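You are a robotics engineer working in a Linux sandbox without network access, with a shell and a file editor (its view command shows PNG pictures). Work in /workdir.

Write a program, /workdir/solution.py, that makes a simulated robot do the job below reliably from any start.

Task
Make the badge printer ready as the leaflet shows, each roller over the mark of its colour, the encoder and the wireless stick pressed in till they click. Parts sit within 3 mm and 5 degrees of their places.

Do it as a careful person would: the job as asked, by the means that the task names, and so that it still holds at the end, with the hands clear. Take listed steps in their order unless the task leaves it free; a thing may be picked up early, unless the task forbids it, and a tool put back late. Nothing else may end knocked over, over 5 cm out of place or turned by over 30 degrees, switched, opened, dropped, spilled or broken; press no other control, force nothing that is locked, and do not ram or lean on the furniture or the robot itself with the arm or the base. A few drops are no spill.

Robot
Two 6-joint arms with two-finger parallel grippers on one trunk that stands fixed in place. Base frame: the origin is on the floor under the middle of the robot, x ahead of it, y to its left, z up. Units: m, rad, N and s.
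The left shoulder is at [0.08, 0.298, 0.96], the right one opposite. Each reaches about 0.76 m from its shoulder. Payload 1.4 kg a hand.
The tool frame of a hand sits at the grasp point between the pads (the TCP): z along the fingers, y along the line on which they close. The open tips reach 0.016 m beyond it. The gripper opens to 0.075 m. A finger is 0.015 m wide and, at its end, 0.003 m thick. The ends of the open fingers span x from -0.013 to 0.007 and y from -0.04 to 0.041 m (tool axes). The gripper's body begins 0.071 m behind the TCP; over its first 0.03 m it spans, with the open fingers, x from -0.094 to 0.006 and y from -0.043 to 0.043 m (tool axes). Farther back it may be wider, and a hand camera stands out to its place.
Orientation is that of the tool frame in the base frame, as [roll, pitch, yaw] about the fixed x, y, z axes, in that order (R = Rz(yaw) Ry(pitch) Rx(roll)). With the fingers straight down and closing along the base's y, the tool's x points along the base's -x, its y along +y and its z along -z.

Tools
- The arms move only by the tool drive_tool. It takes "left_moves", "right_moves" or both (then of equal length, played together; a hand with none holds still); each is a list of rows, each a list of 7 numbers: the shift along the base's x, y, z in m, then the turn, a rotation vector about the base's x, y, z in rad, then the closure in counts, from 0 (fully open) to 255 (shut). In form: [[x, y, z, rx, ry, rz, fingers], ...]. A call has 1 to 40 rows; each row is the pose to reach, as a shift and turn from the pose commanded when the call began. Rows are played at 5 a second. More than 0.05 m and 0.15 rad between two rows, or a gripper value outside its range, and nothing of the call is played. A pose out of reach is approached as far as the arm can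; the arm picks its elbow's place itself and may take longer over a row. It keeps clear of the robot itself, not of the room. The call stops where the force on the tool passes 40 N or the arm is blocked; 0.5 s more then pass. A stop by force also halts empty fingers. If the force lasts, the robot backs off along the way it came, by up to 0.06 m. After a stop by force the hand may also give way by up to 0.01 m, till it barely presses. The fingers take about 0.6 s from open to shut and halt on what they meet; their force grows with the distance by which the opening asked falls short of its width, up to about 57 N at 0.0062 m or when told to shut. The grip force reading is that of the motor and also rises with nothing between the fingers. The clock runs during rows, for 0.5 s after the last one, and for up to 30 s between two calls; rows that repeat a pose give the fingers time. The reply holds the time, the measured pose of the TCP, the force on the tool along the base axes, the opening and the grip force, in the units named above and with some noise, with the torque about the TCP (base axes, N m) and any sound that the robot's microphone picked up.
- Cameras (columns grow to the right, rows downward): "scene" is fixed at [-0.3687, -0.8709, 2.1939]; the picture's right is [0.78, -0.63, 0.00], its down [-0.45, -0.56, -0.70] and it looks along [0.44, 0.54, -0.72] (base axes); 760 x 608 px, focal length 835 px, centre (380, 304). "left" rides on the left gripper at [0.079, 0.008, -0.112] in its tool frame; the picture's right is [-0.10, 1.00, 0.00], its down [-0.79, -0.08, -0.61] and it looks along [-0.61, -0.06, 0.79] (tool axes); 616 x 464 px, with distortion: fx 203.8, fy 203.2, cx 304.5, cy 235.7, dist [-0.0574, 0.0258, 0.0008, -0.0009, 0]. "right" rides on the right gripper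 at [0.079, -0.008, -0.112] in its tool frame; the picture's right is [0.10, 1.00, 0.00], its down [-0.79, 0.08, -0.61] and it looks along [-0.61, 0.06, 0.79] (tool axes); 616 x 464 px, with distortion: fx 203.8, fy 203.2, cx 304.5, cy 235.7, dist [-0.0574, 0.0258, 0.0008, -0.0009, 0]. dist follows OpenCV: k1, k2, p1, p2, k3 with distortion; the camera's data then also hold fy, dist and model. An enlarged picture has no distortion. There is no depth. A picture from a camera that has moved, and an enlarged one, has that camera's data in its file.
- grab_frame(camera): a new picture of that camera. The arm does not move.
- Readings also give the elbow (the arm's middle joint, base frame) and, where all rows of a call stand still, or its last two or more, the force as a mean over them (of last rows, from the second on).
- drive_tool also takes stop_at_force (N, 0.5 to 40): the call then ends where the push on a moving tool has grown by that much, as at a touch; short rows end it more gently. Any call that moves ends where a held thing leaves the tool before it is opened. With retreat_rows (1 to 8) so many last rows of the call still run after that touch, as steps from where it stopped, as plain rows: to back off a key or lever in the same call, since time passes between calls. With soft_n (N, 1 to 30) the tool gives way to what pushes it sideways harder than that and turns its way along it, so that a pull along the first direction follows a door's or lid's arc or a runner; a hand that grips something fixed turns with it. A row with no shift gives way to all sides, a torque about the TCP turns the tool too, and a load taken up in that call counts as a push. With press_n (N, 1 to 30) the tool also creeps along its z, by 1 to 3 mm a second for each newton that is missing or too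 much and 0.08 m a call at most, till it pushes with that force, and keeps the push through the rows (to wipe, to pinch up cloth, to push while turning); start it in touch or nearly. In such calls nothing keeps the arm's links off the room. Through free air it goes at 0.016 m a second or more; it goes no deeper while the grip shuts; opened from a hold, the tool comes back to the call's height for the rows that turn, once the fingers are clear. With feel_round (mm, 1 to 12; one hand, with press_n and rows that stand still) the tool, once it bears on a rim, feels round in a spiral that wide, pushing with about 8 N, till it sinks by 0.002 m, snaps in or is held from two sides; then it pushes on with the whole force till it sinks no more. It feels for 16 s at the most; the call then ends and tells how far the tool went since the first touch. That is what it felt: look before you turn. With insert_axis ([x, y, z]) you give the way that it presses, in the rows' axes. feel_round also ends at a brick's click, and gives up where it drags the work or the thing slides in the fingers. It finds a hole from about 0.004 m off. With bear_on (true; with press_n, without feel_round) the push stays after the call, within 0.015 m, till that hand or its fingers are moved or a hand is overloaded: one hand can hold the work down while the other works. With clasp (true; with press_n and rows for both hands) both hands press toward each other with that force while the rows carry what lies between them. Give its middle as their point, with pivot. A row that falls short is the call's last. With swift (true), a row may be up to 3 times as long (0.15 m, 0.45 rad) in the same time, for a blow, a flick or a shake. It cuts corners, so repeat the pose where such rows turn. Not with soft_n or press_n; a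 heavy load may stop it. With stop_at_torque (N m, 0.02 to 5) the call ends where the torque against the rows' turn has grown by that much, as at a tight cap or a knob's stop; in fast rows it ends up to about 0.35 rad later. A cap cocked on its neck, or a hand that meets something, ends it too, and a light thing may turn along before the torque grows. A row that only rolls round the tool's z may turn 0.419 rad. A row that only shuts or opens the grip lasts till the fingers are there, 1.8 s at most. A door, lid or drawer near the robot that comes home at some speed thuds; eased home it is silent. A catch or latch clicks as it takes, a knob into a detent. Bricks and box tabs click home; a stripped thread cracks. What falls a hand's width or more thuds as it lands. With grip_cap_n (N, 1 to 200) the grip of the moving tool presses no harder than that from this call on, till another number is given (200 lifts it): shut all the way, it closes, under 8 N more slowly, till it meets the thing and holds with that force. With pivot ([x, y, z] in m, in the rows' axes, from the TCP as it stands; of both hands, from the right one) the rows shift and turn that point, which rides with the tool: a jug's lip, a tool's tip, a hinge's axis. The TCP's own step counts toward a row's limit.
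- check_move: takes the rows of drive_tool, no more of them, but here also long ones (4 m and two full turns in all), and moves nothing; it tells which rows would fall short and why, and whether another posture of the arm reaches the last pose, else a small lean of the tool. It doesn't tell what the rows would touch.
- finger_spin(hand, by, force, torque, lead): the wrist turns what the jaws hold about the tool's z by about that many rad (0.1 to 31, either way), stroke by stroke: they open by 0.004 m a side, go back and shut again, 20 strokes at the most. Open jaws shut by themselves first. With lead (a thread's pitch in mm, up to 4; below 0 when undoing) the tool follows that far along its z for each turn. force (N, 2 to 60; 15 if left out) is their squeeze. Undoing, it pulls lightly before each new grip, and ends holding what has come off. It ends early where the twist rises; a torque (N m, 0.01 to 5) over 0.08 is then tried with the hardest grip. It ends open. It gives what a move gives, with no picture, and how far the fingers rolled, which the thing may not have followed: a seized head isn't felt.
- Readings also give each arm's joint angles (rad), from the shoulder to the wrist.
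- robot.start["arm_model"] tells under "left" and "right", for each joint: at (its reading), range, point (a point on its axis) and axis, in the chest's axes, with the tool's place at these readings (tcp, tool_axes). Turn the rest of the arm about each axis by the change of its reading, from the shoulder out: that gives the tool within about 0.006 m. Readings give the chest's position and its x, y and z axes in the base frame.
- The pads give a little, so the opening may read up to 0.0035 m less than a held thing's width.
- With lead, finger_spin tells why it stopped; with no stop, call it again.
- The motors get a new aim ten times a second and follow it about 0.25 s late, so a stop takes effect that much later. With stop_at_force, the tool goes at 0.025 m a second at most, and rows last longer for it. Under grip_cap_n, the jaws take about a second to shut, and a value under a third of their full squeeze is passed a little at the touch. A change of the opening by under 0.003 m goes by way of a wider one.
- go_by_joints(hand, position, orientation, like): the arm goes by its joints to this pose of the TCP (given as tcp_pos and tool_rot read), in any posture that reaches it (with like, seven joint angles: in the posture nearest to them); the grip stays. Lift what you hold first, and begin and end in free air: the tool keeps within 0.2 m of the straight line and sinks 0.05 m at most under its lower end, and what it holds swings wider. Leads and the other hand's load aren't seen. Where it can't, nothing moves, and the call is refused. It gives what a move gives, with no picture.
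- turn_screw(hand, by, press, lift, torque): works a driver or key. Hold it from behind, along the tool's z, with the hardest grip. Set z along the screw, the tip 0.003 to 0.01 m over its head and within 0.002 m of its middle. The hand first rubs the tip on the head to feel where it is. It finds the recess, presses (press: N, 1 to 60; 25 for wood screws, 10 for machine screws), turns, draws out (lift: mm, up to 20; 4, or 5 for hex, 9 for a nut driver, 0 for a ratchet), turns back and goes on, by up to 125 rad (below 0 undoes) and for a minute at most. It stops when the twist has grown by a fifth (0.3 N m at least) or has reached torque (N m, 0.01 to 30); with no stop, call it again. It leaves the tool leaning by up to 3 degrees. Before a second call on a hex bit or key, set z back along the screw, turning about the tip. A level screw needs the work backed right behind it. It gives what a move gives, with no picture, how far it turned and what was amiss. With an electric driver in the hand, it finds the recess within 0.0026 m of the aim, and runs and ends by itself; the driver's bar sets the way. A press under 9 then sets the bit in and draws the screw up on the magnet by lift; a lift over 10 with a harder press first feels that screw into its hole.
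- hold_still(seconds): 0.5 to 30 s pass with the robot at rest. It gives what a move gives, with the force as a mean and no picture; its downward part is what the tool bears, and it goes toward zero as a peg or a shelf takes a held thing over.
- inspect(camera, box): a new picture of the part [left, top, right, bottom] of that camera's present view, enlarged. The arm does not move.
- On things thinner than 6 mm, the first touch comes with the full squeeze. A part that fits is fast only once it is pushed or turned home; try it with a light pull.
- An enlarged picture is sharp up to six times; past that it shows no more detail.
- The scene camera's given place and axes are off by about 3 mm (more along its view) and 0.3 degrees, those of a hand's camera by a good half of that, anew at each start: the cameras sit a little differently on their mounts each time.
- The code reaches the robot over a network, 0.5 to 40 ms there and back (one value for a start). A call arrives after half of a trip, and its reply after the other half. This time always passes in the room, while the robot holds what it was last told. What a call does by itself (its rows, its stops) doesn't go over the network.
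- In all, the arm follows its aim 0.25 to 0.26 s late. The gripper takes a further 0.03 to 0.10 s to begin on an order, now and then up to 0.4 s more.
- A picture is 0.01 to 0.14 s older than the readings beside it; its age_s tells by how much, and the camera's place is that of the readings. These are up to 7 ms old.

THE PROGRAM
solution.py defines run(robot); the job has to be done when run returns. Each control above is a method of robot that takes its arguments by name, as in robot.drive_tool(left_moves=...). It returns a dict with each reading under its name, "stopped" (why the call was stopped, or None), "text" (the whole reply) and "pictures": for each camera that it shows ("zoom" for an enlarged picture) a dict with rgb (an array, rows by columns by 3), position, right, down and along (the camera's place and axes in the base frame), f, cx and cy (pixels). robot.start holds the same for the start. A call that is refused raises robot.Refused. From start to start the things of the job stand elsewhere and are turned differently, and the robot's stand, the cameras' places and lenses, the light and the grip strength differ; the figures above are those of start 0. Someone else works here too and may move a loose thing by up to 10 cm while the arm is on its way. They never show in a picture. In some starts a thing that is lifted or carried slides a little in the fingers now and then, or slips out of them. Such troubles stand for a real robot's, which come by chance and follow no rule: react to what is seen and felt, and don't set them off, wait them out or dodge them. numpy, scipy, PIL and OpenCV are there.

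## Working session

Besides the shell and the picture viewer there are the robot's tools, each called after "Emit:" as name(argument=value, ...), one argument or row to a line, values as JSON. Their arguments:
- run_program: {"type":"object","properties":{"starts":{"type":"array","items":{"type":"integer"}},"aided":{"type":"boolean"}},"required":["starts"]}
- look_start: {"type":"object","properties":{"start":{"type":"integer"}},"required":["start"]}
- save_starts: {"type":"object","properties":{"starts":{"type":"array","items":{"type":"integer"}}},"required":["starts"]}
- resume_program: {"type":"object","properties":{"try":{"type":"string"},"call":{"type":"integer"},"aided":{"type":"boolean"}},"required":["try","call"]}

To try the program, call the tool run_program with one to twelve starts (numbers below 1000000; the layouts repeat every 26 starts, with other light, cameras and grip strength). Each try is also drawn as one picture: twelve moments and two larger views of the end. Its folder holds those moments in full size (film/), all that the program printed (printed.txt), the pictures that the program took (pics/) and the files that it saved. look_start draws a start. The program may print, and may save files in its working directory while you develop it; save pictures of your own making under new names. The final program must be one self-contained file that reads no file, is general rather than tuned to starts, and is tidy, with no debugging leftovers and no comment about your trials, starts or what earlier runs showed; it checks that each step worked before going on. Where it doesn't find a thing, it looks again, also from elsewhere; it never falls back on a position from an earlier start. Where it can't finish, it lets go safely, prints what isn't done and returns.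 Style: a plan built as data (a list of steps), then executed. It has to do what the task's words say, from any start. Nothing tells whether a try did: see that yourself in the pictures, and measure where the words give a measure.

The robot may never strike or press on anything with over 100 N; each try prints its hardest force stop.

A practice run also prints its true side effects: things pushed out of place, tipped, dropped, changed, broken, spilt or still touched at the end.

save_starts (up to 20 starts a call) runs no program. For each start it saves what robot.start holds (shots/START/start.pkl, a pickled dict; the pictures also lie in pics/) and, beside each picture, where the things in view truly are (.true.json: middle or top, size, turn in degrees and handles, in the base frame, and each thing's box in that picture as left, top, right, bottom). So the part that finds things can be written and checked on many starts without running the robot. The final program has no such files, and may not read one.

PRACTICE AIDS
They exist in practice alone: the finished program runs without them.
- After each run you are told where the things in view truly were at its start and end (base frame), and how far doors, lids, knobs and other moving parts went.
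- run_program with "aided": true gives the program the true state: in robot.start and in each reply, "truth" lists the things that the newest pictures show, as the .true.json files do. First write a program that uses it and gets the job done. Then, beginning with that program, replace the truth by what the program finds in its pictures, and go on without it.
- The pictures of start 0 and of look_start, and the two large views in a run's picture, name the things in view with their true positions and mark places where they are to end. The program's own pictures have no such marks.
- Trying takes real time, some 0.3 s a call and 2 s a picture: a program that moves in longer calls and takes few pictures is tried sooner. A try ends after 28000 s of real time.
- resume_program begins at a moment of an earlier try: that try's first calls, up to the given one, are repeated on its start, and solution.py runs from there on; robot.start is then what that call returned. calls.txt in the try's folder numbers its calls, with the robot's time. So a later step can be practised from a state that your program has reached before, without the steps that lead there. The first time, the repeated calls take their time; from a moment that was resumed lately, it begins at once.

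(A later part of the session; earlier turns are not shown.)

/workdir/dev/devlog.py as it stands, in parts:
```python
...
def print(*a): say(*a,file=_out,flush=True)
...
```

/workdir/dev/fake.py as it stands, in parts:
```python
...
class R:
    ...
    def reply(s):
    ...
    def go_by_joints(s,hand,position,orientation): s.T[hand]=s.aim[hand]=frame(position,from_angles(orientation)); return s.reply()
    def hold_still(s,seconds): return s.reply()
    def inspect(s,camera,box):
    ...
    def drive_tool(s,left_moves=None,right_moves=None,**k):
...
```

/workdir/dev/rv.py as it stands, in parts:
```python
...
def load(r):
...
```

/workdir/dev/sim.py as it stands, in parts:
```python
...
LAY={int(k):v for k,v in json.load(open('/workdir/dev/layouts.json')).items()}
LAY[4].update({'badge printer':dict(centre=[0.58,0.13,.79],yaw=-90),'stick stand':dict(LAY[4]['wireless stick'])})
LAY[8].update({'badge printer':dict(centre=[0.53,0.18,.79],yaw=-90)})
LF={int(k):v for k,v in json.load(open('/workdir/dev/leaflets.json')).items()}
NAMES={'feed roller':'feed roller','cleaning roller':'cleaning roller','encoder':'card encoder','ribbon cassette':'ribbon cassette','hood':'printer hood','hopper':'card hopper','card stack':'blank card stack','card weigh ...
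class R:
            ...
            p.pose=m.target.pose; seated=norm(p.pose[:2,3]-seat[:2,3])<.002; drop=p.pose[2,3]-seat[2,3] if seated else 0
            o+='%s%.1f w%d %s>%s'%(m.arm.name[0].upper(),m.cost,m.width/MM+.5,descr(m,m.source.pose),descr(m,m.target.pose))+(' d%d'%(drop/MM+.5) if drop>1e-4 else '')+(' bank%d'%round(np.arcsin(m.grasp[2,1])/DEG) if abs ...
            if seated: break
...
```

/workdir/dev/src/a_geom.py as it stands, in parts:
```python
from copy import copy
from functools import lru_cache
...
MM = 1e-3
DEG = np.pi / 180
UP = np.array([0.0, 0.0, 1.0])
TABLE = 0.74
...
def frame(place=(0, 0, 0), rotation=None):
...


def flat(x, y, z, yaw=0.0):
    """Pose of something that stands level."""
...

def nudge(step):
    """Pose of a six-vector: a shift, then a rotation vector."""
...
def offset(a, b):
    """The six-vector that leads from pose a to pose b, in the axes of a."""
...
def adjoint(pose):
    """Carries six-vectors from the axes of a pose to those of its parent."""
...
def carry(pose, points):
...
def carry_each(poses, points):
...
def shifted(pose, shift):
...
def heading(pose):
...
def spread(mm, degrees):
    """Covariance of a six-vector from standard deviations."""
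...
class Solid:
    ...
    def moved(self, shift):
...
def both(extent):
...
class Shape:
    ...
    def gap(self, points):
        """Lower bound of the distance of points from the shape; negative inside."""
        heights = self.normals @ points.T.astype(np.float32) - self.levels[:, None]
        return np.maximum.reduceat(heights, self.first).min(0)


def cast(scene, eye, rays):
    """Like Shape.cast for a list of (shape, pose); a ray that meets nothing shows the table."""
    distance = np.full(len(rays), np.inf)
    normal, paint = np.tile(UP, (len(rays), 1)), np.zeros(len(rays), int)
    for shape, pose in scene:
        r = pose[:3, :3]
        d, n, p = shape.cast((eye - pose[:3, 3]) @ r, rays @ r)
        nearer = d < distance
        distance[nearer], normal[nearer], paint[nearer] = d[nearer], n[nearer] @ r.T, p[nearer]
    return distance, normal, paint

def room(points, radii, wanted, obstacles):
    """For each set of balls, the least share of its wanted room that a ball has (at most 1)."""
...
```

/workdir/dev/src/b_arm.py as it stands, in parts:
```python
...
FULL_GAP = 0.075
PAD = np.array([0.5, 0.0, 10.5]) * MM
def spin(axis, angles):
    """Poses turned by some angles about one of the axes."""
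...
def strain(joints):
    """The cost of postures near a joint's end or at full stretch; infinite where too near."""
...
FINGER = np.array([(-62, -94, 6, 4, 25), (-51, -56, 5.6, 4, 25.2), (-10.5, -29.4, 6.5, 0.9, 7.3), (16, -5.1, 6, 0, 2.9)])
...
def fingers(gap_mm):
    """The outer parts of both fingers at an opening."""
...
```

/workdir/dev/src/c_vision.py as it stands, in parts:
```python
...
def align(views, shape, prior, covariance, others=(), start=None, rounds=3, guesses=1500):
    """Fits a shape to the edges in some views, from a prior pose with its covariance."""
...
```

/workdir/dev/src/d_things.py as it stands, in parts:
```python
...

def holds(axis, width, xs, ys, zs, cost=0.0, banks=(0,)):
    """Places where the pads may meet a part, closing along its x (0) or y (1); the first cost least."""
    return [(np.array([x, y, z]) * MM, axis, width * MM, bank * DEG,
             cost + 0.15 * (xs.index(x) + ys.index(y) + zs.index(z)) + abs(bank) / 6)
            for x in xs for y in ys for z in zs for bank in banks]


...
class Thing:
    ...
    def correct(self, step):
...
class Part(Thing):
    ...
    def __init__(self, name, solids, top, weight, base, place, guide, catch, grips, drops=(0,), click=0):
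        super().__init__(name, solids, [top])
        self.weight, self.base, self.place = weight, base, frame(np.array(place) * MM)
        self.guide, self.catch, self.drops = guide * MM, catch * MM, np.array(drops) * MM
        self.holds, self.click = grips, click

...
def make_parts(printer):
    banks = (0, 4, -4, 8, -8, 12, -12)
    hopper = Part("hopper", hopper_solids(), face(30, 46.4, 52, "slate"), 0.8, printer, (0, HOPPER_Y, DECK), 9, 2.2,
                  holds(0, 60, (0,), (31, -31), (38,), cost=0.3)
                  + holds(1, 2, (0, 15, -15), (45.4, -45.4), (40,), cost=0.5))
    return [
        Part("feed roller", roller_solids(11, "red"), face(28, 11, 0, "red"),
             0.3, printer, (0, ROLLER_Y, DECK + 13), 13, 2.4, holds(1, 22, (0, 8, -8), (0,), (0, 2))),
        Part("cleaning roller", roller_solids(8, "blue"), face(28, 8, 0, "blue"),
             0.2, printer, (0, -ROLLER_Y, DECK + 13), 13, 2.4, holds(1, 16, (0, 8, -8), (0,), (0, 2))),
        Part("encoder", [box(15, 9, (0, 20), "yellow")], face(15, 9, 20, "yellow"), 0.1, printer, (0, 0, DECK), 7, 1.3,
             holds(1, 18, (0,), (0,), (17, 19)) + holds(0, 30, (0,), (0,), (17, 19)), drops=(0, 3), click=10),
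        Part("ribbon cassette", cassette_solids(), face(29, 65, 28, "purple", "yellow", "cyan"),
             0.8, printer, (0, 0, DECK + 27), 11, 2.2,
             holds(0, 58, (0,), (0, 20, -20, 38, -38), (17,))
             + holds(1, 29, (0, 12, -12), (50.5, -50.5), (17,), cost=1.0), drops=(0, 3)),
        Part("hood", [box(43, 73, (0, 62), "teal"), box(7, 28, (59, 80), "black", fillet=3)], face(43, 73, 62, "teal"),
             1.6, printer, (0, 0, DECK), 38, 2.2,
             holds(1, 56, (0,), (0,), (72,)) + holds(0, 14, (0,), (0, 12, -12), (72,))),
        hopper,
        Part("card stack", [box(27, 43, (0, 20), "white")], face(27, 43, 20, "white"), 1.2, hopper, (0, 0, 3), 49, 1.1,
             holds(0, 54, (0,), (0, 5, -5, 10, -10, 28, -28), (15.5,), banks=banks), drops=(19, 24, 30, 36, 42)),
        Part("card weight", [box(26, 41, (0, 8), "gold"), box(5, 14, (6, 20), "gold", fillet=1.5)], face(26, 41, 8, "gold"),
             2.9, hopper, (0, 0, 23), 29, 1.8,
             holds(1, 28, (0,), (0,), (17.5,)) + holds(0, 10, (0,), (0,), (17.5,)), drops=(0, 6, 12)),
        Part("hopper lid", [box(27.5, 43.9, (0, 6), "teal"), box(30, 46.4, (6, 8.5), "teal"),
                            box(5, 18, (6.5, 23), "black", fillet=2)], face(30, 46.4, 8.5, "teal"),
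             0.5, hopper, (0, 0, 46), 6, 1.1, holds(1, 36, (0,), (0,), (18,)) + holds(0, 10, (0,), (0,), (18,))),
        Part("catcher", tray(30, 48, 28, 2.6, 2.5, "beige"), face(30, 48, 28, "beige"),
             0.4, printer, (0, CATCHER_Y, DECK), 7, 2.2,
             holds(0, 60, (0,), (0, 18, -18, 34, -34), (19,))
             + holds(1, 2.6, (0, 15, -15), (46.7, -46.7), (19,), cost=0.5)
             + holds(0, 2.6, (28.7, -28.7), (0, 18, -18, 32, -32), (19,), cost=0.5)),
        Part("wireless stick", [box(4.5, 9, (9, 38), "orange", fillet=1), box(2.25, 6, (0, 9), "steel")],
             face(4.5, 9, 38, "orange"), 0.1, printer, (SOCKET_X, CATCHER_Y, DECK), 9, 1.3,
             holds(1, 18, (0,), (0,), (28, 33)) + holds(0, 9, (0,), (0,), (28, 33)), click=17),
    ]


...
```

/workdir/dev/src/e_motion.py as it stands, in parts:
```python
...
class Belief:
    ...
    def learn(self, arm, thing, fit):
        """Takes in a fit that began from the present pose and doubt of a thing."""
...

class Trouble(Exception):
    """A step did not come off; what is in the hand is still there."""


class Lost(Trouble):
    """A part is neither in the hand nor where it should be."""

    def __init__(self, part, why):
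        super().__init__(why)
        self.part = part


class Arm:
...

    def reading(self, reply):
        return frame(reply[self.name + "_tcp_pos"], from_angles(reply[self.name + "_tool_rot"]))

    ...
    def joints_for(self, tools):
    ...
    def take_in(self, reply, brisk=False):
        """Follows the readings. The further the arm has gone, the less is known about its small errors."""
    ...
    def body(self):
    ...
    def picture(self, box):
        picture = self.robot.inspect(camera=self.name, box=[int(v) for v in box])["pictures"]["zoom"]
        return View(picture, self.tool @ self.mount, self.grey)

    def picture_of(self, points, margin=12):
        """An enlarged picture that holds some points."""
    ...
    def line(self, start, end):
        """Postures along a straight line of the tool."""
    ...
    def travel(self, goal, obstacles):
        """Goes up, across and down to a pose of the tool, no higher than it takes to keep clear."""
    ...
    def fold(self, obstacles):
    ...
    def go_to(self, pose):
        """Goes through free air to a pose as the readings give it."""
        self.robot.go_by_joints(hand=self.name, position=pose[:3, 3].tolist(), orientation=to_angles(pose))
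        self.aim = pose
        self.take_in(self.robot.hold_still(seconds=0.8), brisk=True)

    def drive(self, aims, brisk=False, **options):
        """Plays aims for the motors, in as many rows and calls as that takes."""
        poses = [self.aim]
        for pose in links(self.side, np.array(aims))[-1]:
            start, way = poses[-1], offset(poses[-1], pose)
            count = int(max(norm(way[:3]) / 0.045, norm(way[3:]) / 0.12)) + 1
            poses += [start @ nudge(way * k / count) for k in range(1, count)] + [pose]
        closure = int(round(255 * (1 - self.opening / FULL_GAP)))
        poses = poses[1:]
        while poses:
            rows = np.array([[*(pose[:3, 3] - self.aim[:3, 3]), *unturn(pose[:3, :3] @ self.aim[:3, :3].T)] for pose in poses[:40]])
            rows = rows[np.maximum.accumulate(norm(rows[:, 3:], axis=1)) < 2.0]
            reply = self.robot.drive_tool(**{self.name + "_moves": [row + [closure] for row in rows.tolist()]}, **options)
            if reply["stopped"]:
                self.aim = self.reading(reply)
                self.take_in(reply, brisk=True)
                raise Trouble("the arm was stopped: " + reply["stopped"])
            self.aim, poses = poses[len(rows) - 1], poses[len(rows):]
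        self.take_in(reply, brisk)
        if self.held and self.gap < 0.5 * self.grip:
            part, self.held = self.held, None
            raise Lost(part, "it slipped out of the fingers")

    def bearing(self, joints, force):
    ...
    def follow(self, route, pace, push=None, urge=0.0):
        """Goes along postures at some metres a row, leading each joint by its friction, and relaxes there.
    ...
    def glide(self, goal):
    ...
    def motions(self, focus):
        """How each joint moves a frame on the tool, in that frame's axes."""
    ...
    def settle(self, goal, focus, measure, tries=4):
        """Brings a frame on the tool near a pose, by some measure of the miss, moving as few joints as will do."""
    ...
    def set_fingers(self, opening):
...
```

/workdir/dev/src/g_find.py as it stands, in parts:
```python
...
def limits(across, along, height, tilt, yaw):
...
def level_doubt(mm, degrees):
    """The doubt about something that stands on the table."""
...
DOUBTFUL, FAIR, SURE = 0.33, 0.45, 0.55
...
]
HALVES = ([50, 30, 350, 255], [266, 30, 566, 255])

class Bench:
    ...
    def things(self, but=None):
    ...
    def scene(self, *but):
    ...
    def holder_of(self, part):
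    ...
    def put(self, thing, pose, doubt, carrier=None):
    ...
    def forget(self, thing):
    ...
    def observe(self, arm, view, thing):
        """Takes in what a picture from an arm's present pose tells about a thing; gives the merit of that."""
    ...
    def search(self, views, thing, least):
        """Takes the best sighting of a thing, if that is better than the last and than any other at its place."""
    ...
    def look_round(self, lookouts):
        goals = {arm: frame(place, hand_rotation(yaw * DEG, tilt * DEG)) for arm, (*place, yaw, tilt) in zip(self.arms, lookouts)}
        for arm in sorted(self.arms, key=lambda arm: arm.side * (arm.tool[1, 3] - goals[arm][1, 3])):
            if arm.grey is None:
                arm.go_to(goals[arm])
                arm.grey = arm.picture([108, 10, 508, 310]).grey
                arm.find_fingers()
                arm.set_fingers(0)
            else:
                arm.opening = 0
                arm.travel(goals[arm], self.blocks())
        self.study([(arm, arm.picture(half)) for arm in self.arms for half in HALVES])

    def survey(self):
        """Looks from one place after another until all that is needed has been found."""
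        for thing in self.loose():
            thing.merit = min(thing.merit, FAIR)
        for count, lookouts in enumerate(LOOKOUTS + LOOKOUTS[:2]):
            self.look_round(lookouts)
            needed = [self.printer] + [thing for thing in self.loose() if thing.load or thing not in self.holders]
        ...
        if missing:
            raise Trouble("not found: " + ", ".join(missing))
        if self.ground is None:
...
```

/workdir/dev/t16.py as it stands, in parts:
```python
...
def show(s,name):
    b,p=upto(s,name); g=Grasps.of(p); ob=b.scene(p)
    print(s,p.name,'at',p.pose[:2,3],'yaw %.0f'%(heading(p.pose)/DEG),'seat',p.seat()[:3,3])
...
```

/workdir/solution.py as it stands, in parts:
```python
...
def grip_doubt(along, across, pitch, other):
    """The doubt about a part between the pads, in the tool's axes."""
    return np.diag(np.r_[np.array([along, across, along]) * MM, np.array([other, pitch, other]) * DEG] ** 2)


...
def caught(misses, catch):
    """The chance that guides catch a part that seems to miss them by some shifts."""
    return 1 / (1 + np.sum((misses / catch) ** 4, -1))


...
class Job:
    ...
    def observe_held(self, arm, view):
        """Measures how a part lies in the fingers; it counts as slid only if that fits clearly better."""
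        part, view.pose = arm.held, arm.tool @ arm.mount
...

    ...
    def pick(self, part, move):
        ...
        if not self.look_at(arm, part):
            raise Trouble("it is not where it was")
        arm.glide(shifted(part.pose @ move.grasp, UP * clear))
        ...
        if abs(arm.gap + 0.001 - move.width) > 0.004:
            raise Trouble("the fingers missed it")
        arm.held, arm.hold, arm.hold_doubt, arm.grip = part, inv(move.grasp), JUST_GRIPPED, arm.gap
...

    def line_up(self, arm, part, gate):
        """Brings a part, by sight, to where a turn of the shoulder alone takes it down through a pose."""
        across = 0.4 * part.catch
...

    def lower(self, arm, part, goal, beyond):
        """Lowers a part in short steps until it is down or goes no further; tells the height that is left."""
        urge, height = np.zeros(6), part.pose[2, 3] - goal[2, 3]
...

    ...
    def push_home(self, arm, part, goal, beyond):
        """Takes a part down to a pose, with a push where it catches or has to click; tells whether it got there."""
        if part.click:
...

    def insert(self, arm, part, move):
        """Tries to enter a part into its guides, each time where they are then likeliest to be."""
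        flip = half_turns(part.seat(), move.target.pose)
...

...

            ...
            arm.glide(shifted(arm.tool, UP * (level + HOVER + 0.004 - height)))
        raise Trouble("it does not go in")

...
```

```bash
cd /workdir/dev; cat > src/h_job.py <<'P'


# ---------------------------------------------------------------- doing the job

def grip_doubt(along, across, pitch, other):
    """The doubt about a part between the pads, in the tool's axes."""
    return np.diag(np.r_[np.array([along, across, along]) * MM, np.array([other, pitch, other]) * DEG] ** 2)


JUST_GRIPPED, FIRM, SLID = grip_doubt(1.5, 0.8, 2, 1.2), grip_doubt(0.3, 0.2, 0.5, 0.3), grip_doubt(4, 0.8, 7, 1.2)
ASKEW = grip_doubt(7, 1.5, 12, 5)
HOVER, NUDGE, ENTRIES, TURNS = 0.006, 5.0, 16, 14
SPOTS = np.array(list(product(np.linspace(-4, 4, 21) * MM, repeat=2)))
IN_PLACE = limits(2.8, 2.8, 2.5, 3.5, 3.5)


def caught(misses, catch):
    """The chance that guides catch a part that seems to miss them by some shifts."""
    return 1 / (1 + np.sum((misses / catch) ** 4, -1))


def half_turns(seat, pose):
    return HALF_TURN if (inv(seat) @ pose)[0, 0] < 0 else np.eye(4)


class Job(Bench):
    """Takes the parts to their seats, and makes up for what goes wrong on the way."""

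    # -- looking

    def observe_held(self, arm, view):
        """Measures how a part lies in the fingers; it counts as slid only if that fits clearly better."""
        part, view.pose = arm.held, arm.tool @ arm.mount
        to_part = adjoint(inv(arm.hold) @ frame(PAD))
        fits = [align([view], part.shape, part.pose, to_part @ doubt @ to_part.T, self.scene(part) + arm.body())
                for doubt in (arm.hold_doubt, SLID, ASKEW)]
        fit = fits[np.argmax([fit.quality - odds for fit, odds in zip(fits, (0, 0.08, 0.16))])]
        if fit.quality > 0.27:
            arm.hold, arm.hold_doubt = inv(arm.tool) @ fit.pose, FIRM
            arm.correct(0)
        return fit.quality > 0.27

    def look_at_held(self, arm):
        """Makes sure that a part is still in the hand; where it is too thin to be felt, by sight."""
        seen = self.observe_held(arm, arm.picture_of(carry(arm.held.pose, arm.held.block.corners), 25))
        if arm.gap < 0.5 * arm.grip or (not seen and arm.grip < 4 * MM):
            raise Lost("it slipped out of the fingers")

    def look_at(self, arm, part):
        size = np.sqrt(np.diag(self.belief.doubt(arm, part.pose, part))[:3].max())
        view = arm.picture_of(carry(part.pose, part.block.corners), 14 + 3000 * size)
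        return self.observe(arm, view, part)

    def look_for(self, arm, part):
        """Makes sure that a part is where it was, or finds it close by."""
        merit, thing, before = self.look_at(arm, part), self.holder_of(part) or part, part.pose
        if merit < SURE and thing.pose[2, 3] < TABLE + 0.02:
            view = arm.picture(WHOLE)
            thing.merit = self.observe(arm, view, thing) + 0.1
            self.search([(arm, view)], thing, FAIR)
        if norm((part.pose - before)[:2, 3]) > 0.015 or abs(np.sin(heading(inv(before) @ part.pose))) > 0.15:
            raise Trouble("it has been moved")
        if not merit:
            raise Lost("it is not where it was")
        part.pose = part.pose @ half_turns(before, part.pose)

    def look_at_seat(self, arm, part):
        around = part.block.corners + np.sign(part.block.corners - part.block.middle) * (0.03, 0.03, 0)
        view = arm.picture_of(np.r_[carry(part.seat(), around), carry(part.pose, part.block.corners)], 6)
        if arm.held:
            self.observe_held(arm, view)
        for thing in [self.printer] + [other for other in self.fitted if other.shape.high[2] > 0.04]:
            self.observe(arm, view, thing)
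        return view

    def is_seated(self, arm, part):
        """Looks at a part that has been let go at its seat; where it seems amiss, also from higher up."""
        home = part.seat() @ half_turns(part.seat(), part.pose)
        amiss = 0
        for rise in (0.04, 0.025, 0.025):
            arm.glide(shifted(arm.tool, UP * rise))
            self.put(part, home, spread(0.6, 0.7), part.base)
            view = self.look_at_seat(arm, part)
            doubt, others = self.belief.doubt(arm, home, part), self.scene(part) + arm.body()
            near, far = (align([view], part.shape, part.pose, doubt + more, others) for more in (0, spread(5, 6)))
            fit = far if far.quality > near.quality + 0.07 else near
            if fit.merit > 0.25:
                if fit is far:
                    self.put(part, part.pose, spread(5, 6), part.base)
                self.belief.learn(arm, part, fit)
                if np.all(np.abs(offset(part.seat() @ half_turns(part.seat(), home), part.pose)) < IN_PLACE):
                    return True
                amiss += 1
                if amiss == 2:
                    return False
        return not amiss

    # -- handling

    def pick(self, part, move):
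        arm = move.arm
        for other in self.arms:
            if other is not arm:
                other.fold(self.blocks())
        tips = carry(part.pose @ move.grasp, fingers(0).corners)[:, 2].min()
        clear = carry(part.pose, part.shape.corners)[:, 2].max() - tips + 0.008
        arm.opening = move.gap
        arm.travel(shifted(part.pose @ move.grasp, UP * (clear + 0.035)), self.blocks())
        pads, fine = frame(PAD), np.diag(1 / limits(2, 1.2, 1.5, 2, 2))
        self.look_for(arm, part)
        arm.glide(shifted(part.pose @ move.grasp, UP * clear))
        self.look_at(arm, part)
        arm.settle(shifted(part.pose @ move.grasp, UP * clear) @ pads, pads, fine / 2)
        arm.glide(part.pose @ move.grasp)
        arm.settle(part.pose @ move.grasp @ pads, pads, fine)
        arm.set_fingers(0)
        if not move.least_width - 0.005 < arm.gap < move.width + 0.003:
            raise Lost("the fingers missed it")
        arm.held, arm.hold, arm.grip = part, inv(move.grasp), arm.gap
        arm.hold_doubt = JUST_GRIPPED if move.width == move.least_width else ASKEW
        for holder in self.holders:
            holder.load.pop(part, None)
        arm.glide(shifted(arm.tool, UP * LIFT))

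    def line_up(self, arm, part, gate):
        """Brings a part, by sight, to where a turn of the shoulder alone takes it down through a pose."""
        across = 0.4 * part.catch
        sizes = np.r_[across, across, 3 * MM, 1.7 * DEG, 1.7 * DEG, np.clip(across / norm(part.shape.high[:2]), 0.4 * DEG, 2 * DEG)]
        for left in range(4, -1, -1):
            self.look_at_seat(arm, part)
            dip = arm.motions(arm.hold)[:, 1]
            shear = np.eye(6) - np.outer(dip / dip[2] * (1, 1, 0, 1, 1, 1), np.eye(6)[2])
            goal, measure = gate() @ nudge(dip / dip[2] * HOVER), shear / sizes[:, None]
            if not left or norm(measure @ offset(part.pose, goal)) < 1.3:
                return dip
            arm.settle(goal, arm.hold, measure, 3)

    def lower(self, arm, part, goal, beyond):
        """Lowers a part in short steps until it is down or goes no further; tells the height that is left."""
        urge, height = np.zeros(6), part.pose[2, 3] - goal[2, 3]
        while height > 0.0015:
            way, step = goal[:2, 3] - part.pose[:2, 3], min(height + beyond, 0.009)
            short = arm.follow(arm.line(arm.tool, shifted(arm.tool, np.r_[way, -step])), 0.004, urge=urge)
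            before, height = height, part.pose[2, 3] - goal[2, 3]
            if before - height < 0.0012:
                break
            urge += 0.5 * short
        return height

    def press(self, arm, force):
        arm.follow(arm.line(arm.tool, shifted(arm.tool, -UP * 0.002)), 0.008, -UP * force)

    def push_home(self, arm, part, goal, beyond):
        """Takes a part down to a pose, with a push where it catches or has to click; tells whether it got there."""
        if part.click:
            for force in (part.click, 1.4 * part.click):
                self.press(arm, force)
                if "snap" in arm.heard or part.pose[2, 3] - goal[2, 3] > part.guide - 0.002:
                    break
            return "snap" in arm.heard
        height = self.lower(arm, part, goal, beyond)
        while height > 0.0025:
            self.press(arm, NUDGE)
            before, height = height, self.lower(arm, part, goal, beyond)
            if before - height < 0.002:
                break
        self.look_at_seat(arm, part)
        return part.pose[2, 3] - goal[2, 3] < min(0.003, part.guide / 2)

    def insert(self, arm, part, station):
        """Tries to enter a part into its guides, each time where they are then likeliest to be."""
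        flip = half_turns(part.seat(), station.pose)
        drop = station.drop * (not part.click)
        level, spot, odds = part.guide, np.zeros(2), np.exp(-norm(SPOTS, axis=1) / 0.0007)

        def goal(height):
            return part.seat() @ frame((*spot, height)) @ flip

        arm.heard = ""
        arm.travel(goal(level + 0.025) @ inv(arm.hold), self.blocks(part))
        self.look_at_seat(arm, part)
        for _ in range(ENTRIES):
            arm.glide(goal(level + HOVER) @ inv(arm.hold))
            dip = self.line_up(arm, part, lambda: goal(level))
            depth = part.pose[2, 3] - goal(level - 0.004)[2, 3]
            arm.follow(np.array([arm.joints, arm.joints - np.eye(6)[1] * depth / dip[2]]), 0.004)
            tried = carry(inv(part.seat()), part.pose[:3, 3])[:2]
            if self.push_home(arm, part, goal(drop), 0.002 * (drop == 0)):
                return
            height = part.pose[2, 3] - part.seat()[2, 3]
            level = part.guide if height > part.guide - 0.008 else height
            odds *= 1 - 0.6 * caught(SPOTS - tried, part.catch)
            spot = SPOTS[np.argmax(caught(SPOTS[:, None] - SPOTS, part.catch) @ odds)]
            arm.glide(shifted(arm.tool, UP * (level + HOVER + 0.004 - height)))
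        raise Trouble("it does not go in")

    def release(self, arm, station):
        arm.held = None
        arm.set_fingers(station.gaps[0])

    def seat(self, arm, part, station):
        self.insert(arm, part, station)
        self.release(arm, station)
        if not self.is_seated(arm, part) and not part.click:
            raise Trouble("it does not sit right")
        self.fitted.append(part)

    def set_down(self, arm, part, station):
        arm.travel(shifted(station.pose, UP * 0.025) @ inv(arm.hold), self.blocks(part))
        self.look_at_held(arm)
        arm.glide(shifted(station.pose, UP * 0.008) @ inv(arm.hold))
        self.lower(arm, part, station.pose, 0.003)
        self.release(arm, station)
        self.put(part, station.pose, level_doubt(4, 4))
        arm.glide(shifted(arm.tool, UP * 0.04))
        if not self.look_at(arm, part):
            raise Lost("it did not stay where it was put")

    def deliver(self, arm, wanted, to_seat):
        """Leaves a part at its seat, if asked to and the way it is held allows that, or else near a wanted pose."""
        part = arm.held
        self.look_at_held(arm)
        station = plan_release(arm, self.things(), self.ground, wanted, to_seat)
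        if station is None:
            raise Stuck("there is no place to put it")
        (self.set_down if station.drop is None else self.seat)(arm, part, station)

    def advance(self, part):
        """Does the next thing that brings a part nearer to its seat."""
        holding = [arm for arm in self.arms if arm.held]
        if holding:
            self.deliver(holding[0], part.pose, False)
        elif part.pose is None:
            self.survey()
        else:
            move = plan_move(part, self.arms, self.things(), self.ground)
            if move is None:
                raise Stuck("no grasp reaches it")
            self.pick(part, move)
            self.deliver(move.arm, move.target.pose, move.target.drop is not None)

    def lose(self, part):
        """Frees the fingers and gives up the place of a part; at first its holder's too, which may have been moved."""
        for arm in self.arms:
            arm.held = None
            if arm.opening == 0 and arm.gap > 1 * MM:
                arm.set_fingers(min(arm.gap + 0.01, FULL_GAP))
        holder = self.holder_of(part)
        part.losses += 1
        if holder and part.losses > 1:
            del holder.load[part]
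        self.forget(self.holder_of(part) or part)

    # -- the steps of the plan

    def fit(self, name):
        part = self.parts[name]
        for _ in range(TURNS):
            try:
                self.advance(part)
            except Trouble as trouble:
                print(f"{name}: {trouble}")
                if isinstance(trouble, Lost):
                    self.lose(part)
            if part in self.fitted:
                return
        raise Stuck("too many attempts have failed")

    def withdraw(self):
        """Lets go of what is still held, on the table, and takes both hands away."""
        for arm in self.arms:
            with suppress(Trouble, Stuck):
                if arm.held:
                    self.deliver(arm, arm.held.pose, False)
            with suppress(Trouble):
                arm.fold(self.blocks())


PLAN = [
    ("find the printer and its parts", Job.survey),
    ("lay the red feed roller over the red mark", Job.fit, "feed roller"),
    ("lay the blue cleaning roller over the blue mark", Job.fit, "cleaning roller"),
    ("press the encoder in till it clicks", Job.fit, "encoder"),
    ("put the ribbon cassette in", Job.fit, "ribbon cassette"),
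    ("put the hood on", Job.fit, "hood"),
    ("stand the hopper in its place", Job.fit, "hopper"),
    ("put the blank cards into the hopper", Job.fit, "card stack"),
    ("lay the weight on the cards", Job.fit, "card weight"),
    ("put the lid on the hopper", Job.fit, "hopper lid"),
    ("stand the catcher in its place", Job.fit, "catcher"),
    ("press the wireless stick in till it clicks", Job.fit, "wireless stick"),
]


def run(robot):
    job = Job(robot)
    for done, (_, action, *arguments) in enumerate(PLAN):
        try:
            action(job, *arguments)
        except (Trouble, Stuck) as trouble:
            print(f"Stopped: {trouble}. Not done: " + "; ".join(words for words, *_ in PLAN[done:]))
            break
    else:
        print("The printer is ready.")
    job.withdraw()
P
python - <<'P'
def sub(path, a, b):
    s=open(path).read(); assert s.count(a)==1,(path,a); open(path,'w').write(s.replace(a,b))
sub('src/a_geom.py','from copy import copy','from contextlib import suppress\nfrom copy import copy')
e='src/e_motion.py'
sub(e,'''class Trouble(Exception):
    """A step did not come off; what is in the hand is still there."""


class Lost(Trouble):
    """A part is neither in the hand nor where it should be."""

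    def __init__(self, part, why):
        super().__init__(why)
        self.part = part
''','''class Trouble(Exception):
    """Something did not come off, but may be tried again."""


class Lost(Trouble):
    """A part is neither in the hand nor where it should be."""


class Stuck(Exception):
    """There is no way to go on."""
''')
sub(e,'''            reply = self.robot.drive_tool(**{self.name + "_moves": [row + [closure] for row in rows.tolist()]}, **options)
            if reply["stopped"]:
                self.aim = self.reading(reply)
                self.take_in(reply, brisk=True)
                raise Trouble("the arm was stopped: " + reply["stopped"])
            self.aim, poses = poses[len(rows) - 1], poses[len(rows):]
        self.take_in(reply, brisk)
        if self.held and self.gap < 0.5 * self.grip:
            part, self.held = self.held, None
            raise Lost(part, "it slipped out of the fingers")
''','''            reply = self.call("drive_tool", **{self.name + "_moves": [row + [closure] for row in rows.tolist()]}, **options)
            self.aim, poses = poses[len(rows) - 1], poses[len(rows):]
            if reply["stopped"]:
                self.aim, poses, brisk = self.reading(reply), [], True
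            self.take_in(reply, brisk)
        if self.held and self.gap < 0.5 * self.grip:
            raise Lost("it slipped out of the fingers")
        if reply["stopped"]:
            raise Trouble(reply["stopped"])
''')
sub(e,'''    def reading(self, reply):''','''    def call(self, control, **arguments):
        try:
            return getattr(self.robot, control)(**arguments)
        except self.robot.Refused as refusal:
            raise Trouble(f"{control} was refused: {refusal}") from refusal

    def reading(self, reply):''')
sub(e,'self.robot.inspect(camera=self.name, box=','self.call("inspect", camera=self.name, box=')
sub(e,'self.robot.go_by_joints(hand=','self.call("go_by_joints", hand=')
sub(e,'self.robot.hold_still(seconds=0.8)','self.call("hold_still", seconds=0.8)')
g='src/g_find.py'
sub(g,'HALVES = ([50, 30, 350, 255], [266, 30, 566, 255])','WHOLE, HALVES = [108, 10, 508, 310], ([50, 30, 350, 255], [266, 30, 566, 255])')
sub(g,'arm.picture([108, 10, 508, 310])','arm.picture(WHOLE)')
sub(g,'raise Trouble("not found: "','raise Stuck("not found: "')
sub('src/d_things.py','self.holds, self.click = grips, click','self.holds, self.click, self.losses = grips, click, 0')
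P
cat > src/f_plan.py <<'P'


# ---------------------------------------------------------------- choosing grasps

HALF_TURN = spin(2, np.pi)
LIFT = 0.035
DETOUR, AWKWARD = 2.5, 4.0
PICK_SPARES, PLACE_SPARES = (0.018, 0.012, 0.008), (0.009, 0.005, 0.003)


def awkwardness(arm, tools, lift):
    """The cost of the arm's postures at some poses of the tool, and of lifting it from there."""
    cost = np.maximum(strain(arm.joints_for(tools)), strain(arm.joints_for(frame(UP * lift) @ tools)))
    steep, camera_low = -tools[..., 2, 2], -tools[..., 2, 0]
    return np.where(steep > 0.25, cost + 1.5 * (1 - steep) + 2 * np.clip(camera_low - 0.5, 0, None), np.inf)


def jaws(tools, skin):
    """Where the fingers of some tools would meet the skin of a part, along their y, and over what height."""
    local = carry_each(inv(tools).astype(np.float32), skin) / MM
    x, y, z = np.moveaxis(local, -1, 0)
    between = (z < FINGER[-1, 0] - 1) & (x < FINGER[-1, 2]) & (x > np.interp(z, FINGER[:, 0], FINGER[:, 1])) & (np.abs(y) < 38)
    faces = np.array([np.where(between, side * y, -99).max(1) for side in (1, -1)])
    return faces * MM


class Grasps:
    """Ways to hold a part: the tool's pose in the part's axes, the width held, that of the faces, and a cost."""

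    def __init__(self, rows):
        self.tools, self.widths, self.least_widths, self.costs = (np.array(column) for column in zip(*rows))

    @classmethod
    def of(cls, part, askew):
        """The grasps with the pads flat on a part's faces and, if asked for, those that are slewed or banked."""
        tilts = spin(1, np.arange(-75, 76, 5) * DEG) @ np.diag([-1.0, 1, -1, 1]) @ frame(-PAD)
        rows = []
        for point, axis, width, cost, skews in part.holds:
            squares = frame(point) @ spin(2, np.array([0, np.pi]) + (1 - axis) * np.pi / 2)[:, None]
            rows += [(tool, width, width, cost) for tool in (squares @ tilts).reshape(-1, 4, 4)]
            skin = askew and skews and part.shape.skin(point, 0.05)
            for slew, bank in skews if askew else ():
                tools = (squares @ spin(2, slew * DEG) @ spin(0, bank * DEG) @ tilts).reshape(-1, 4, 4)
                rows += [(tool @ frame((0, (a - b) / 2, 0)), max(round(a + b, 3), width) + 0.001, width,
                          cost + 0.6 + abs(slew) / 25 + abs(bank) / 10)
                         for tool, a, b in zip(tools, *jaws(tools, skin)) if 0.8 * width < a + b < FULL_GAP - 0.007]
        return cls(rows)


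class Station:
    """A pose at which an arm takes or leaves a part, and what each grasp costs there; at a seat, how far the part falls."""

    def __init__(self, arm, part, grasps, pose, obstacles, spares, cost=0.0, drop=None):
        self.arm, self.grasps, self.pose, self.spares, self.drop = arm, grasps, pose, spares, drop
        self.obstacles = obstacles + [(part.shape, pose)] * (spares is PICK_SPARES)
        self.costs = cost + awkwardness(arm, pose @ grasps.tools, LIFT if drop is None else part.guide + 0.012 - drop)
        self.gaps = np.zeros(len(self.costs))

    def examine(self, chosen):
        """Adds the cost of crowding to some grasps, and settles how wide their fingers open."""
        chosen = chosen[(self.gaps[chosen] == 0) & np.isfinite(self.costs[chosen])]
        for width in set(self.grasps.widths[chosen]):
            some = chosen[self.grasps.widths[chosen] == width]
            gaps = np.minimum(width + np.array(self.spares), FULL_GAP)
            joints = self.arm.joints_for(self.pose @ self.grasps.tools[some])
            shares = np.array([self.arm.room(joints, gap, self.obstacles) for gap in gaps])
            tried = np.where(shares > 0.25, 4 * (1 - shares) ** 2, np.inf) + 0.15 * np.arange(len(gaps))[:, None]
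            self.costs[some] += tried.min(0)
            self.gaps[some] = gaps[tried.argmin(0)]


class Move:
    """One carrying of a part between two stations, with the grasp that suits both best."""

    def __init__(self, source, target, bound=np.inf):
        self.source, self.target, self.arm, grasps = source, target, source.arm, source.grasps
        while True:
            costs = grasps.costs + source.costs + target.costs
            order = np.argsort(costs)[:20]
            best, self.cost = order[0], costs[order[0]]
            if self.cost >= bound:
                self.cost = np.inf
                break
            if source.gaps[best] and target.gaps[best]:
                break
            order = order[costs[order] < bound]
            source.examine(order)
            target.examine(order[np.isfinite(source.costs[order])])
        self.grasp, self.gap = grasps.tools[best], source.gaps[best]
        self.width, self.least_width = grasps.widths[best], grasps.least_widths[best]


def best_move(sources, targets, bound=np.inf):
    best = None
    for source in sources:
        for target in targets:
            if target.arm is source.arm:
                move = Move(source, target, bound)
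                if move.cost < bound:
                    best, bound = move, move.cost
    return best


def seat_stations(arms, part, grasps, obstacles):
    """The part at its seat, either way round, or a little above to be let fall into it."""
    return [Station(arm, part, grasps, shifted(part.seat() @ flip, UP * drop), obstacles, PLACE_SPARES, 0.3 * rank, drop)
            for rank, drop in enumerate(part.drops) for arm in arms for flip in (np.eye(4), HALF_TURN)]


def free_spots(part, things, ground):
    """Poses among some points known to be on the table where a part can be set down."""
    hull = cv2.convexHull(ground.astype(np.float32))
    low, high = part.shape.low, part.shape.high
    places = [(x, y) for x in np.arange(ground[:, 0].min(), ground[:, 0].max(), 0.025)
              for y in np.arange(ground[:, 1].min(), ground[:, 1].max(), 0.025)
              if cv2.pointPolygonTest(hull, (x, y), True) > 0.6 * norm(high[:2])]
    poses = np.array([flat(x, y, TABLE - low[2], yaw) for x, y in places for yaw in np.arange(8) * np.pi / 8])
    outline = np.array([(x, y, low[2] + 0.002) for x in np.linspace(low[0], high[0], 5) for y in np.linspace(low[1], high[1], 9)])
    blocks = [(thing.block, shifted(thing.pose, UP)) for thing in things if thing is not part]
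    return poses[room(carry_each(poses, outline) + UP, 0.0, 0.018, blocks) >= 1]


def plan_move(part, arms, things, ground):
    """The best move toward the seat: straight there, or to a spot on the table for a new grasp."""
    obstacles = [(thing.shape, thing.pose) for thing in things if thing is not part]
    best, bound = None, np.inf
    for askew in (False, True):
        grasps = Grasps.of(part, askew)
        sources = [Station(arm, part, grasps, part.pose, obstacles, PICK_SPARES) for arm in arms]
        seats = seat_stations(arms, part, grasps, obstacles)
        best = best_move(sources, seats, bound) or best
        bound = best.cost if best else np.inf
        if bound > DETOUR + 0.5:
            best = detour(part, grasps, sources, seats, obstacles, free_spots(part, things, ground), bound) or best
        bound = best.cost if best else np.inf
        if bound < AWKWARD:
            break
    return best


def detour(part, grasps, sources, seats, obstacles, spots, bound):
    """The best move to one of some spots from which the part can go on to its seat; its cost is that of both."""
    def hope(stations):
        least = np.full(len(spots), np.inf)
        for arm in dict.fromkeys(station.arm for station in stations):
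            own = [station for station in stations if station.arm is arm]
            for station in own:
                station.examine(np.argsort(grasps.costs + station.costs)[:1500])
            costs = grasps.costs + np.min([np.where(station.gaps, station.costs, np.inf) for station in own], 0)
            for k in np.argsort(costs)[:60]:
                if np.isfinite(costs[k]):
                    least = np.minimum(least, costs[k] + awkwardness(arm, spots @ grasps.tools[k], LIFT))
        return least

    extra = DETOUR + 0.5 * norm(spots[:, :3, 3] - part.pose[:3, 3], axis=1)
    hopes, best = extra + hope(sources) + hope(seats), None
    for n in np.argsort(hopes)[:40]:
        if hopes[n] >= bound:
            break
        there = best_move(sources, [Station(source.arm, part, grasps, spots[n], obstacles, PLACE_SPARES)
                                    for source in sources], bound - extra[n])
        onward = there and best_move([Station(source.arm, part, grasps, spots[n], obstacles, PICK_SPARES)
                                      for source in sources], seats, bound - extra[n] - there.cost)
        if onward:
            best = there
            best.cost = bound = extra[n] + there.cost + onward.cost
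    return best


def plan_release(arm, things, ground, wanted, to_seat):
    """Where an arm can best leave a part as it holds it: at the seat if asked to, or else on the table near a pose."""
    part, grasps = arm.held, Grasps([(inv(arm.hold), arm.gap, arm.gap, 0.0)])
    obstacles = [(thing.shape, thing.pose) for thing in things if thing is not part]

    def best(stations):
        for station in stations:
            station.examine(np.zeros(1, int))
        return min((station for station in stations if np.isfinite(station.costs[0])), key=lambda s: s.costs[0], default=None)

    station = to_seat and best(seat_stations([arm], part, grasps, obstacles))
    if station:
        return station
    spots = free_spots(part, things, ground)
    spots = np.r_[spots, spots @ HALF_TURN]
    costs = 10 * norm(spots[:, :2, 3] - wanted[:2, 3], axis=1) + norm(spots[:, :2, 0] - wanted[:2, 0], axis=1) * 4
    order = np.argsort(costs + awkwardness(arm, spots @ grasps.tools[0], LIFT))[:150]
    return best([Station(arm, part, grasps, spots[n], obstacles, PLACE_SPARES, costs[n]) for n in order])
P
python - <<'P'
def sub(path, a, b):
    s=open(path).read(); assert s.count(a)==1,(path,a); open(path,'w').write(s.replace(a,b))
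sub('src/a_geom.py','''        return np.maximum.reduceat(heights, self.first).min(0)
''','''        return np.maximum.reduceat(heights, self.first).min(0)

    def skin(self, point, reach):
        """Points on the surface round a point."""
        found = []
        for solid in self.solids:
            low, high = solid.corners.min(0), solid.corners.max(0)
            marks = [np.linspace(a, b, int((b - a) / 0.002) + 2) for a, b in zip(low, high)]
            points = np.stack(np.meshgrid(*marks), -1).reshape(-1, 3)
            found.append(points[norm(points - point, axis=1) < reach])
        points = np.concatenate(found)
        return points[np.abs(self.gap(points)) < 0.1 * MM].astype(np.float32)
''')
d='src/d_things.py'
sub(d,'''def holds(axis, width, xs, ys, zs, cost=0.0, banks=(0,)):
    """Places where the pads may meet a part, closing along its x (0) or y (1); the first cost least."""
    return [(np.array([x, y, z]) * MM, axis, width * MM, bank * DEG,
             cost + 0.15 * (xs.index(x) + ys.index(y) + zs.index(z)) + abs(bank) / 6)
            for x in xs for y in ys for z in zs for bank in banks]
''','''def holds(axis, width, xs, ys, zs, cost=0.0, slews=(), banks=()):
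    """Places where the pads may meet a part, closing along its x (0) or y (1); the first cost least.

    At need the pads may be off its faces by some degrees, about the upright (slew) or the level (bank)."""
    skews = list(product(*([0] + [side * angle for angle in angles for side in (1, -1)] for angles in (slews, banks))))[1:]
    return [(np.array([x, y, z]) * MM, axis, width * MM, cost + 0.15 * (xs.index(x) + ys.index(y) + zs.index(z)), skews)
            for x in xs for y in ys for z in zs]
''')
sub(d,'''    banks = (0, 4, -4, 8, -8, 12, -12)
''','''    knob = dict(slews=(10, 20, 30, 40), banks=(10,))
''')
sub(d,'''                  + holds(1, 2, (0, 15, -15), (45.4, -45.4), (40,), cost=0.5))''','''                  + holds(1, 2, (0, 15, -15), (45.4, -45.4), (40,), cost=0.5)
                  + holds(1, 31.1, (27, -27), (30.85, -30.85), (40,), cost=1.5, slews=(10, 20)))''')
sub(d,'holds(1, 18, (0,), (0,), (17, 19)) + holds(0, 30, (0,), (0,), (17, 19)), drops=(0, 3), click=10)',
 '''holds(1, 18, (0,), (0,), (17, 19), **knob) + holds(0, 30, (0,), (0,), (17, 19), **knob), drops=(0, 3), click=10)''')
sub(d,'holds(1, 56, (0,), (0,), (72,)) + holds(0, 14, (0,), (0, 12, -12), (72,))','holds(1, 56, (0,), (0,), (72,)) + holds(0, 14, (0,), (0, 12, -12, 20, -20), (72,), **knob)')
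sub(d,'(15.5,), banks=banks)','(15.5,), slews=(6, 12, 18), banks=(5, 10))')
sub(d,'holds(1, 28, (0,), (0,), (17.5,)) + holds(0, 10, (0,), (0,), (17.5,))','holds(1, 28, (0,), (0,), (17.5,), **knob) + holds(0, 10, (0,), (0,), (17.5,), **knob)')
sub(d,'holds(1, 36, (0,), (0,), (18,)) + holds(0, 10, (0,), (0,), (18,))','holds(1, 36, (0,), (0,), (18,), **knob) + holds(0, 10, (0,), (0,), (18,), **knob)')
sub(d,'''holds(0, 60, (0,), (0, 18, -18, 34, -34), (19,))
             + holds(1, 2.6, (0, 15, -15), (46.7, -46.7), (19,), cost=0.5)
             + holds(0, 2.6, (28.7, -28.7), (0, 18, -18, 32, -32), (19,), cost=0.5))''','''holds(0, 60, (0,), (0, 18, -18, 34, -34), (19,))
             + holds(1, 2.6, (0, 15, -15), (46.7, -46.7), (19, 25), cost=0.5, slews=(10, 20), banks=(10,))
             + holds(0, 2.6, (28.7, -28.7), (0, 18, -18, 32, -32), (19,), cost=0.5))''')
s=open('sim.py').read()
s=s.replace("""(' bank%d'%round(np.arcsin(m.grasp[2,1])/DEG) if abs(m.grasp[2,1])>.01 else '')""","""(' skew%d/%d'%((np.arctan2(m.grasp[1,1],m.grasp[0,1])/DEG+45.5)%90-45,round(np.arcsin(m.grasp[2,1])/DEG)) if m.width!=m.least_width else '')""")
open('sim.py','w').write(s)
s=open('t16.py').read().replace('Grasps.of(p)','Grasps.of(p,True)'); open('t16.py','w').write(s)
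P
export OMP_NUM_THREADS=1; (python sim.py 0 1 2 3 4 5 6 7 8 9 > o1.txt 2>&1 & python sim.py 10 11 12 13 14 15 16 17 18 19 >o2.txt 2>&1; wait); cat o1.txt o2.txt
```

```text
0 P(0.53,0.23) 7s hopp:R5.0 w31 t55/b44>t55/b45 | weig:R2.9 w28 t0/b81>t0/b80 + L0.3 w28 t25/b50>t25/b58 | catc:R3.8 w60 t30/b44>t30/b82 + L0.0 w60 t0/b55>t0/b52
1 P(0.53,0.18) 3s catc:R2.7 w60 t10/b52>t10/b99 + L0.0 w60 t0/b51>t0/b50
2 P(0.58,0.03) 12s hood:L3.7 w25 t50/b53>t50/b51 skew20/0 | stac:R3.6 w54 t40/b67>t40/b28 d19 | catc:R4.5 w3 t30/b45>t30/b98 + L0.8 w3 t20/b66>t20/b44
3 P(0.58,0.03) 22s hopp:R5.4 w31 t60/b31>t60/b103 | stac:R3.8 w57 t31/b123>t31/b41 d19 skew0/-10 | catc:R3.7 w60 t20/b45>t20/b90 + L0.8 w3 t25/b52>t25/b55
4 P(0.58,0.13) 22s hood:L3.7 w14 t30/b54>t30/b60 + L0.8 w56 t30/b57>t30/b48 | stac:R5.1 w63 t45/b121>t45/b46 d42 skew-17/-5 | catc:R3.6 w60 t25/b51>t25/b74 + L0.7 w3 t20/b51>t20/b49
5 P(0.58,0.13) 26s hood:L3.6 w56 t65/b41>t65/b99 | stac:R4.4 w64 t50/b114>t50/b47 d36 skew-17/0 | catc:R6.4 w60 t50/b39>t50/b89 + L0.7 w3 t20/b51>t20/b49
6 P(0.53,0.23) 8s hopp:R4.1 w60 t60/b32>t60/b51 | stac:R3.8 w54 t5/b47>t5/b53 + L1.2 w54 t30/b53>t30/b43 d24 | catc:R2.6 w60 t5/b50>t5/b79 + L0.0 w60 t0/b56>t0/b52
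7 P(0.58,-0.07) 25s roll:L3.6 w16 t0/b51>t0/b46 + R0.9 w16 t30/b98>t30/b49 | cass:L4.2 w29 t45/b106>t45/b44 d3 | stac:FAIL | catc:R5.3 w60 t35/b43>t35/b99 + L1.6 w3 t35/b41>t35/b61
8 P(0.53,0.18) 25s stac:FAIL | catc:R3.1 w60 t30/b55>t30/b105 + L0.0 w60 t0/b51>t0/b51
9 P(0.58,0.03) 29s hood:L3.6 w31 t45/b70>t45/b52 skew30/0 | catc:R6.7 w60 t55/b44>t55/b94 + L0.8 w3 t25/b55>t25/b55
10 P(0.58,0.13) 26s stac:R4.4 w64 t50/b69>t50/b47 d36 skew-17/0 | catc:R4.1 w3 t25/b50>t25/b90 + L0.7 w3 t20/b53>t20/b49
11 P(0.58,0.23) 38s enco:FAIL | hopp:R3.8 w2 t50/b102>t50/b34 | stac:L5.8 w60 t40/b35>t40/b37 d42 skew12/0 | weig:R4.1 w10 t30/b44>t30/b77 + L0.8 w28 t30/b51>t30/b47
12 P(0.58,0.03) 30s hood:L4.1 w20 t60/b44>t60/b51 skew10/0 | weig:R4.6 w30 t50/b40>t50/b59 skew-29/0 | catc:R3.7 w60 t25/b47>t25/b91 + L0.8 w3 t25/b52>t25/b55
13 P(0.53,0.18) 8s hood:L4.4 w56 t70/b36>t70/b120 | catc:R2.9 w60 t20/b47>t20/b107 + L0.0 w60 t0/b52>t0/b50
14 P(0.53,0.18) 5s catc:R3.8 w60 t30/b44>t30/b102 + L0.0 w60 t0/b56>t0/b51
15 P(0.63,0.08) 17s cass:L4.7 w29 t50/b55>t50/b48 d3 | hood:L14.4 w25 t75/b24>t75/b83 skew-39/0 + L2.1 w56 t45/b70>t45/b47 | stac:R6.3 w63 t50/b100>t50/b35 d30 skew-17/-5 | catc:FAIL
16 P(0.63,0.13) 12s cass:L4.1 w29 t40/b80>t40/b39 d3 | hood:L5.8 w31 t70/b50>t70/b56 skew20/0 | hopp:R10.3 w36 t50/b43>t50/b53 skew-19/0 + R2.4 w2 t45/b84>t45/b43 | stac:R7.5 w63 t55/b41>t55/b36 d30 skew-17/-5 | catc:R3.7 w60 t15/b52>t15/b61 + L1.0 w3 t30/b51>t30/b46
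17 P(0.53,0.13) 7s catc:R5.1 w3 t45/b46>t45/b72 + L0.0 w60 t0/b52>t0/b52
18 P(0.58,0.13) 26s stac:R4.4 w64 t50/b87>t50/b47 d36 skew-17/0 | catc:R5.8 w3 t45/b44>t45/b114 + L0.8 w3 t20/b55>t20/b49
19 P(0.48,0.28) 12s hood:L4.7 w23 t60/b41>t60/b83 skew20/0 | catc:R9.7 w8 t56/b27>t56/b68 skew0/10 + L0.0 w60 t5/b53>t5/b69
```

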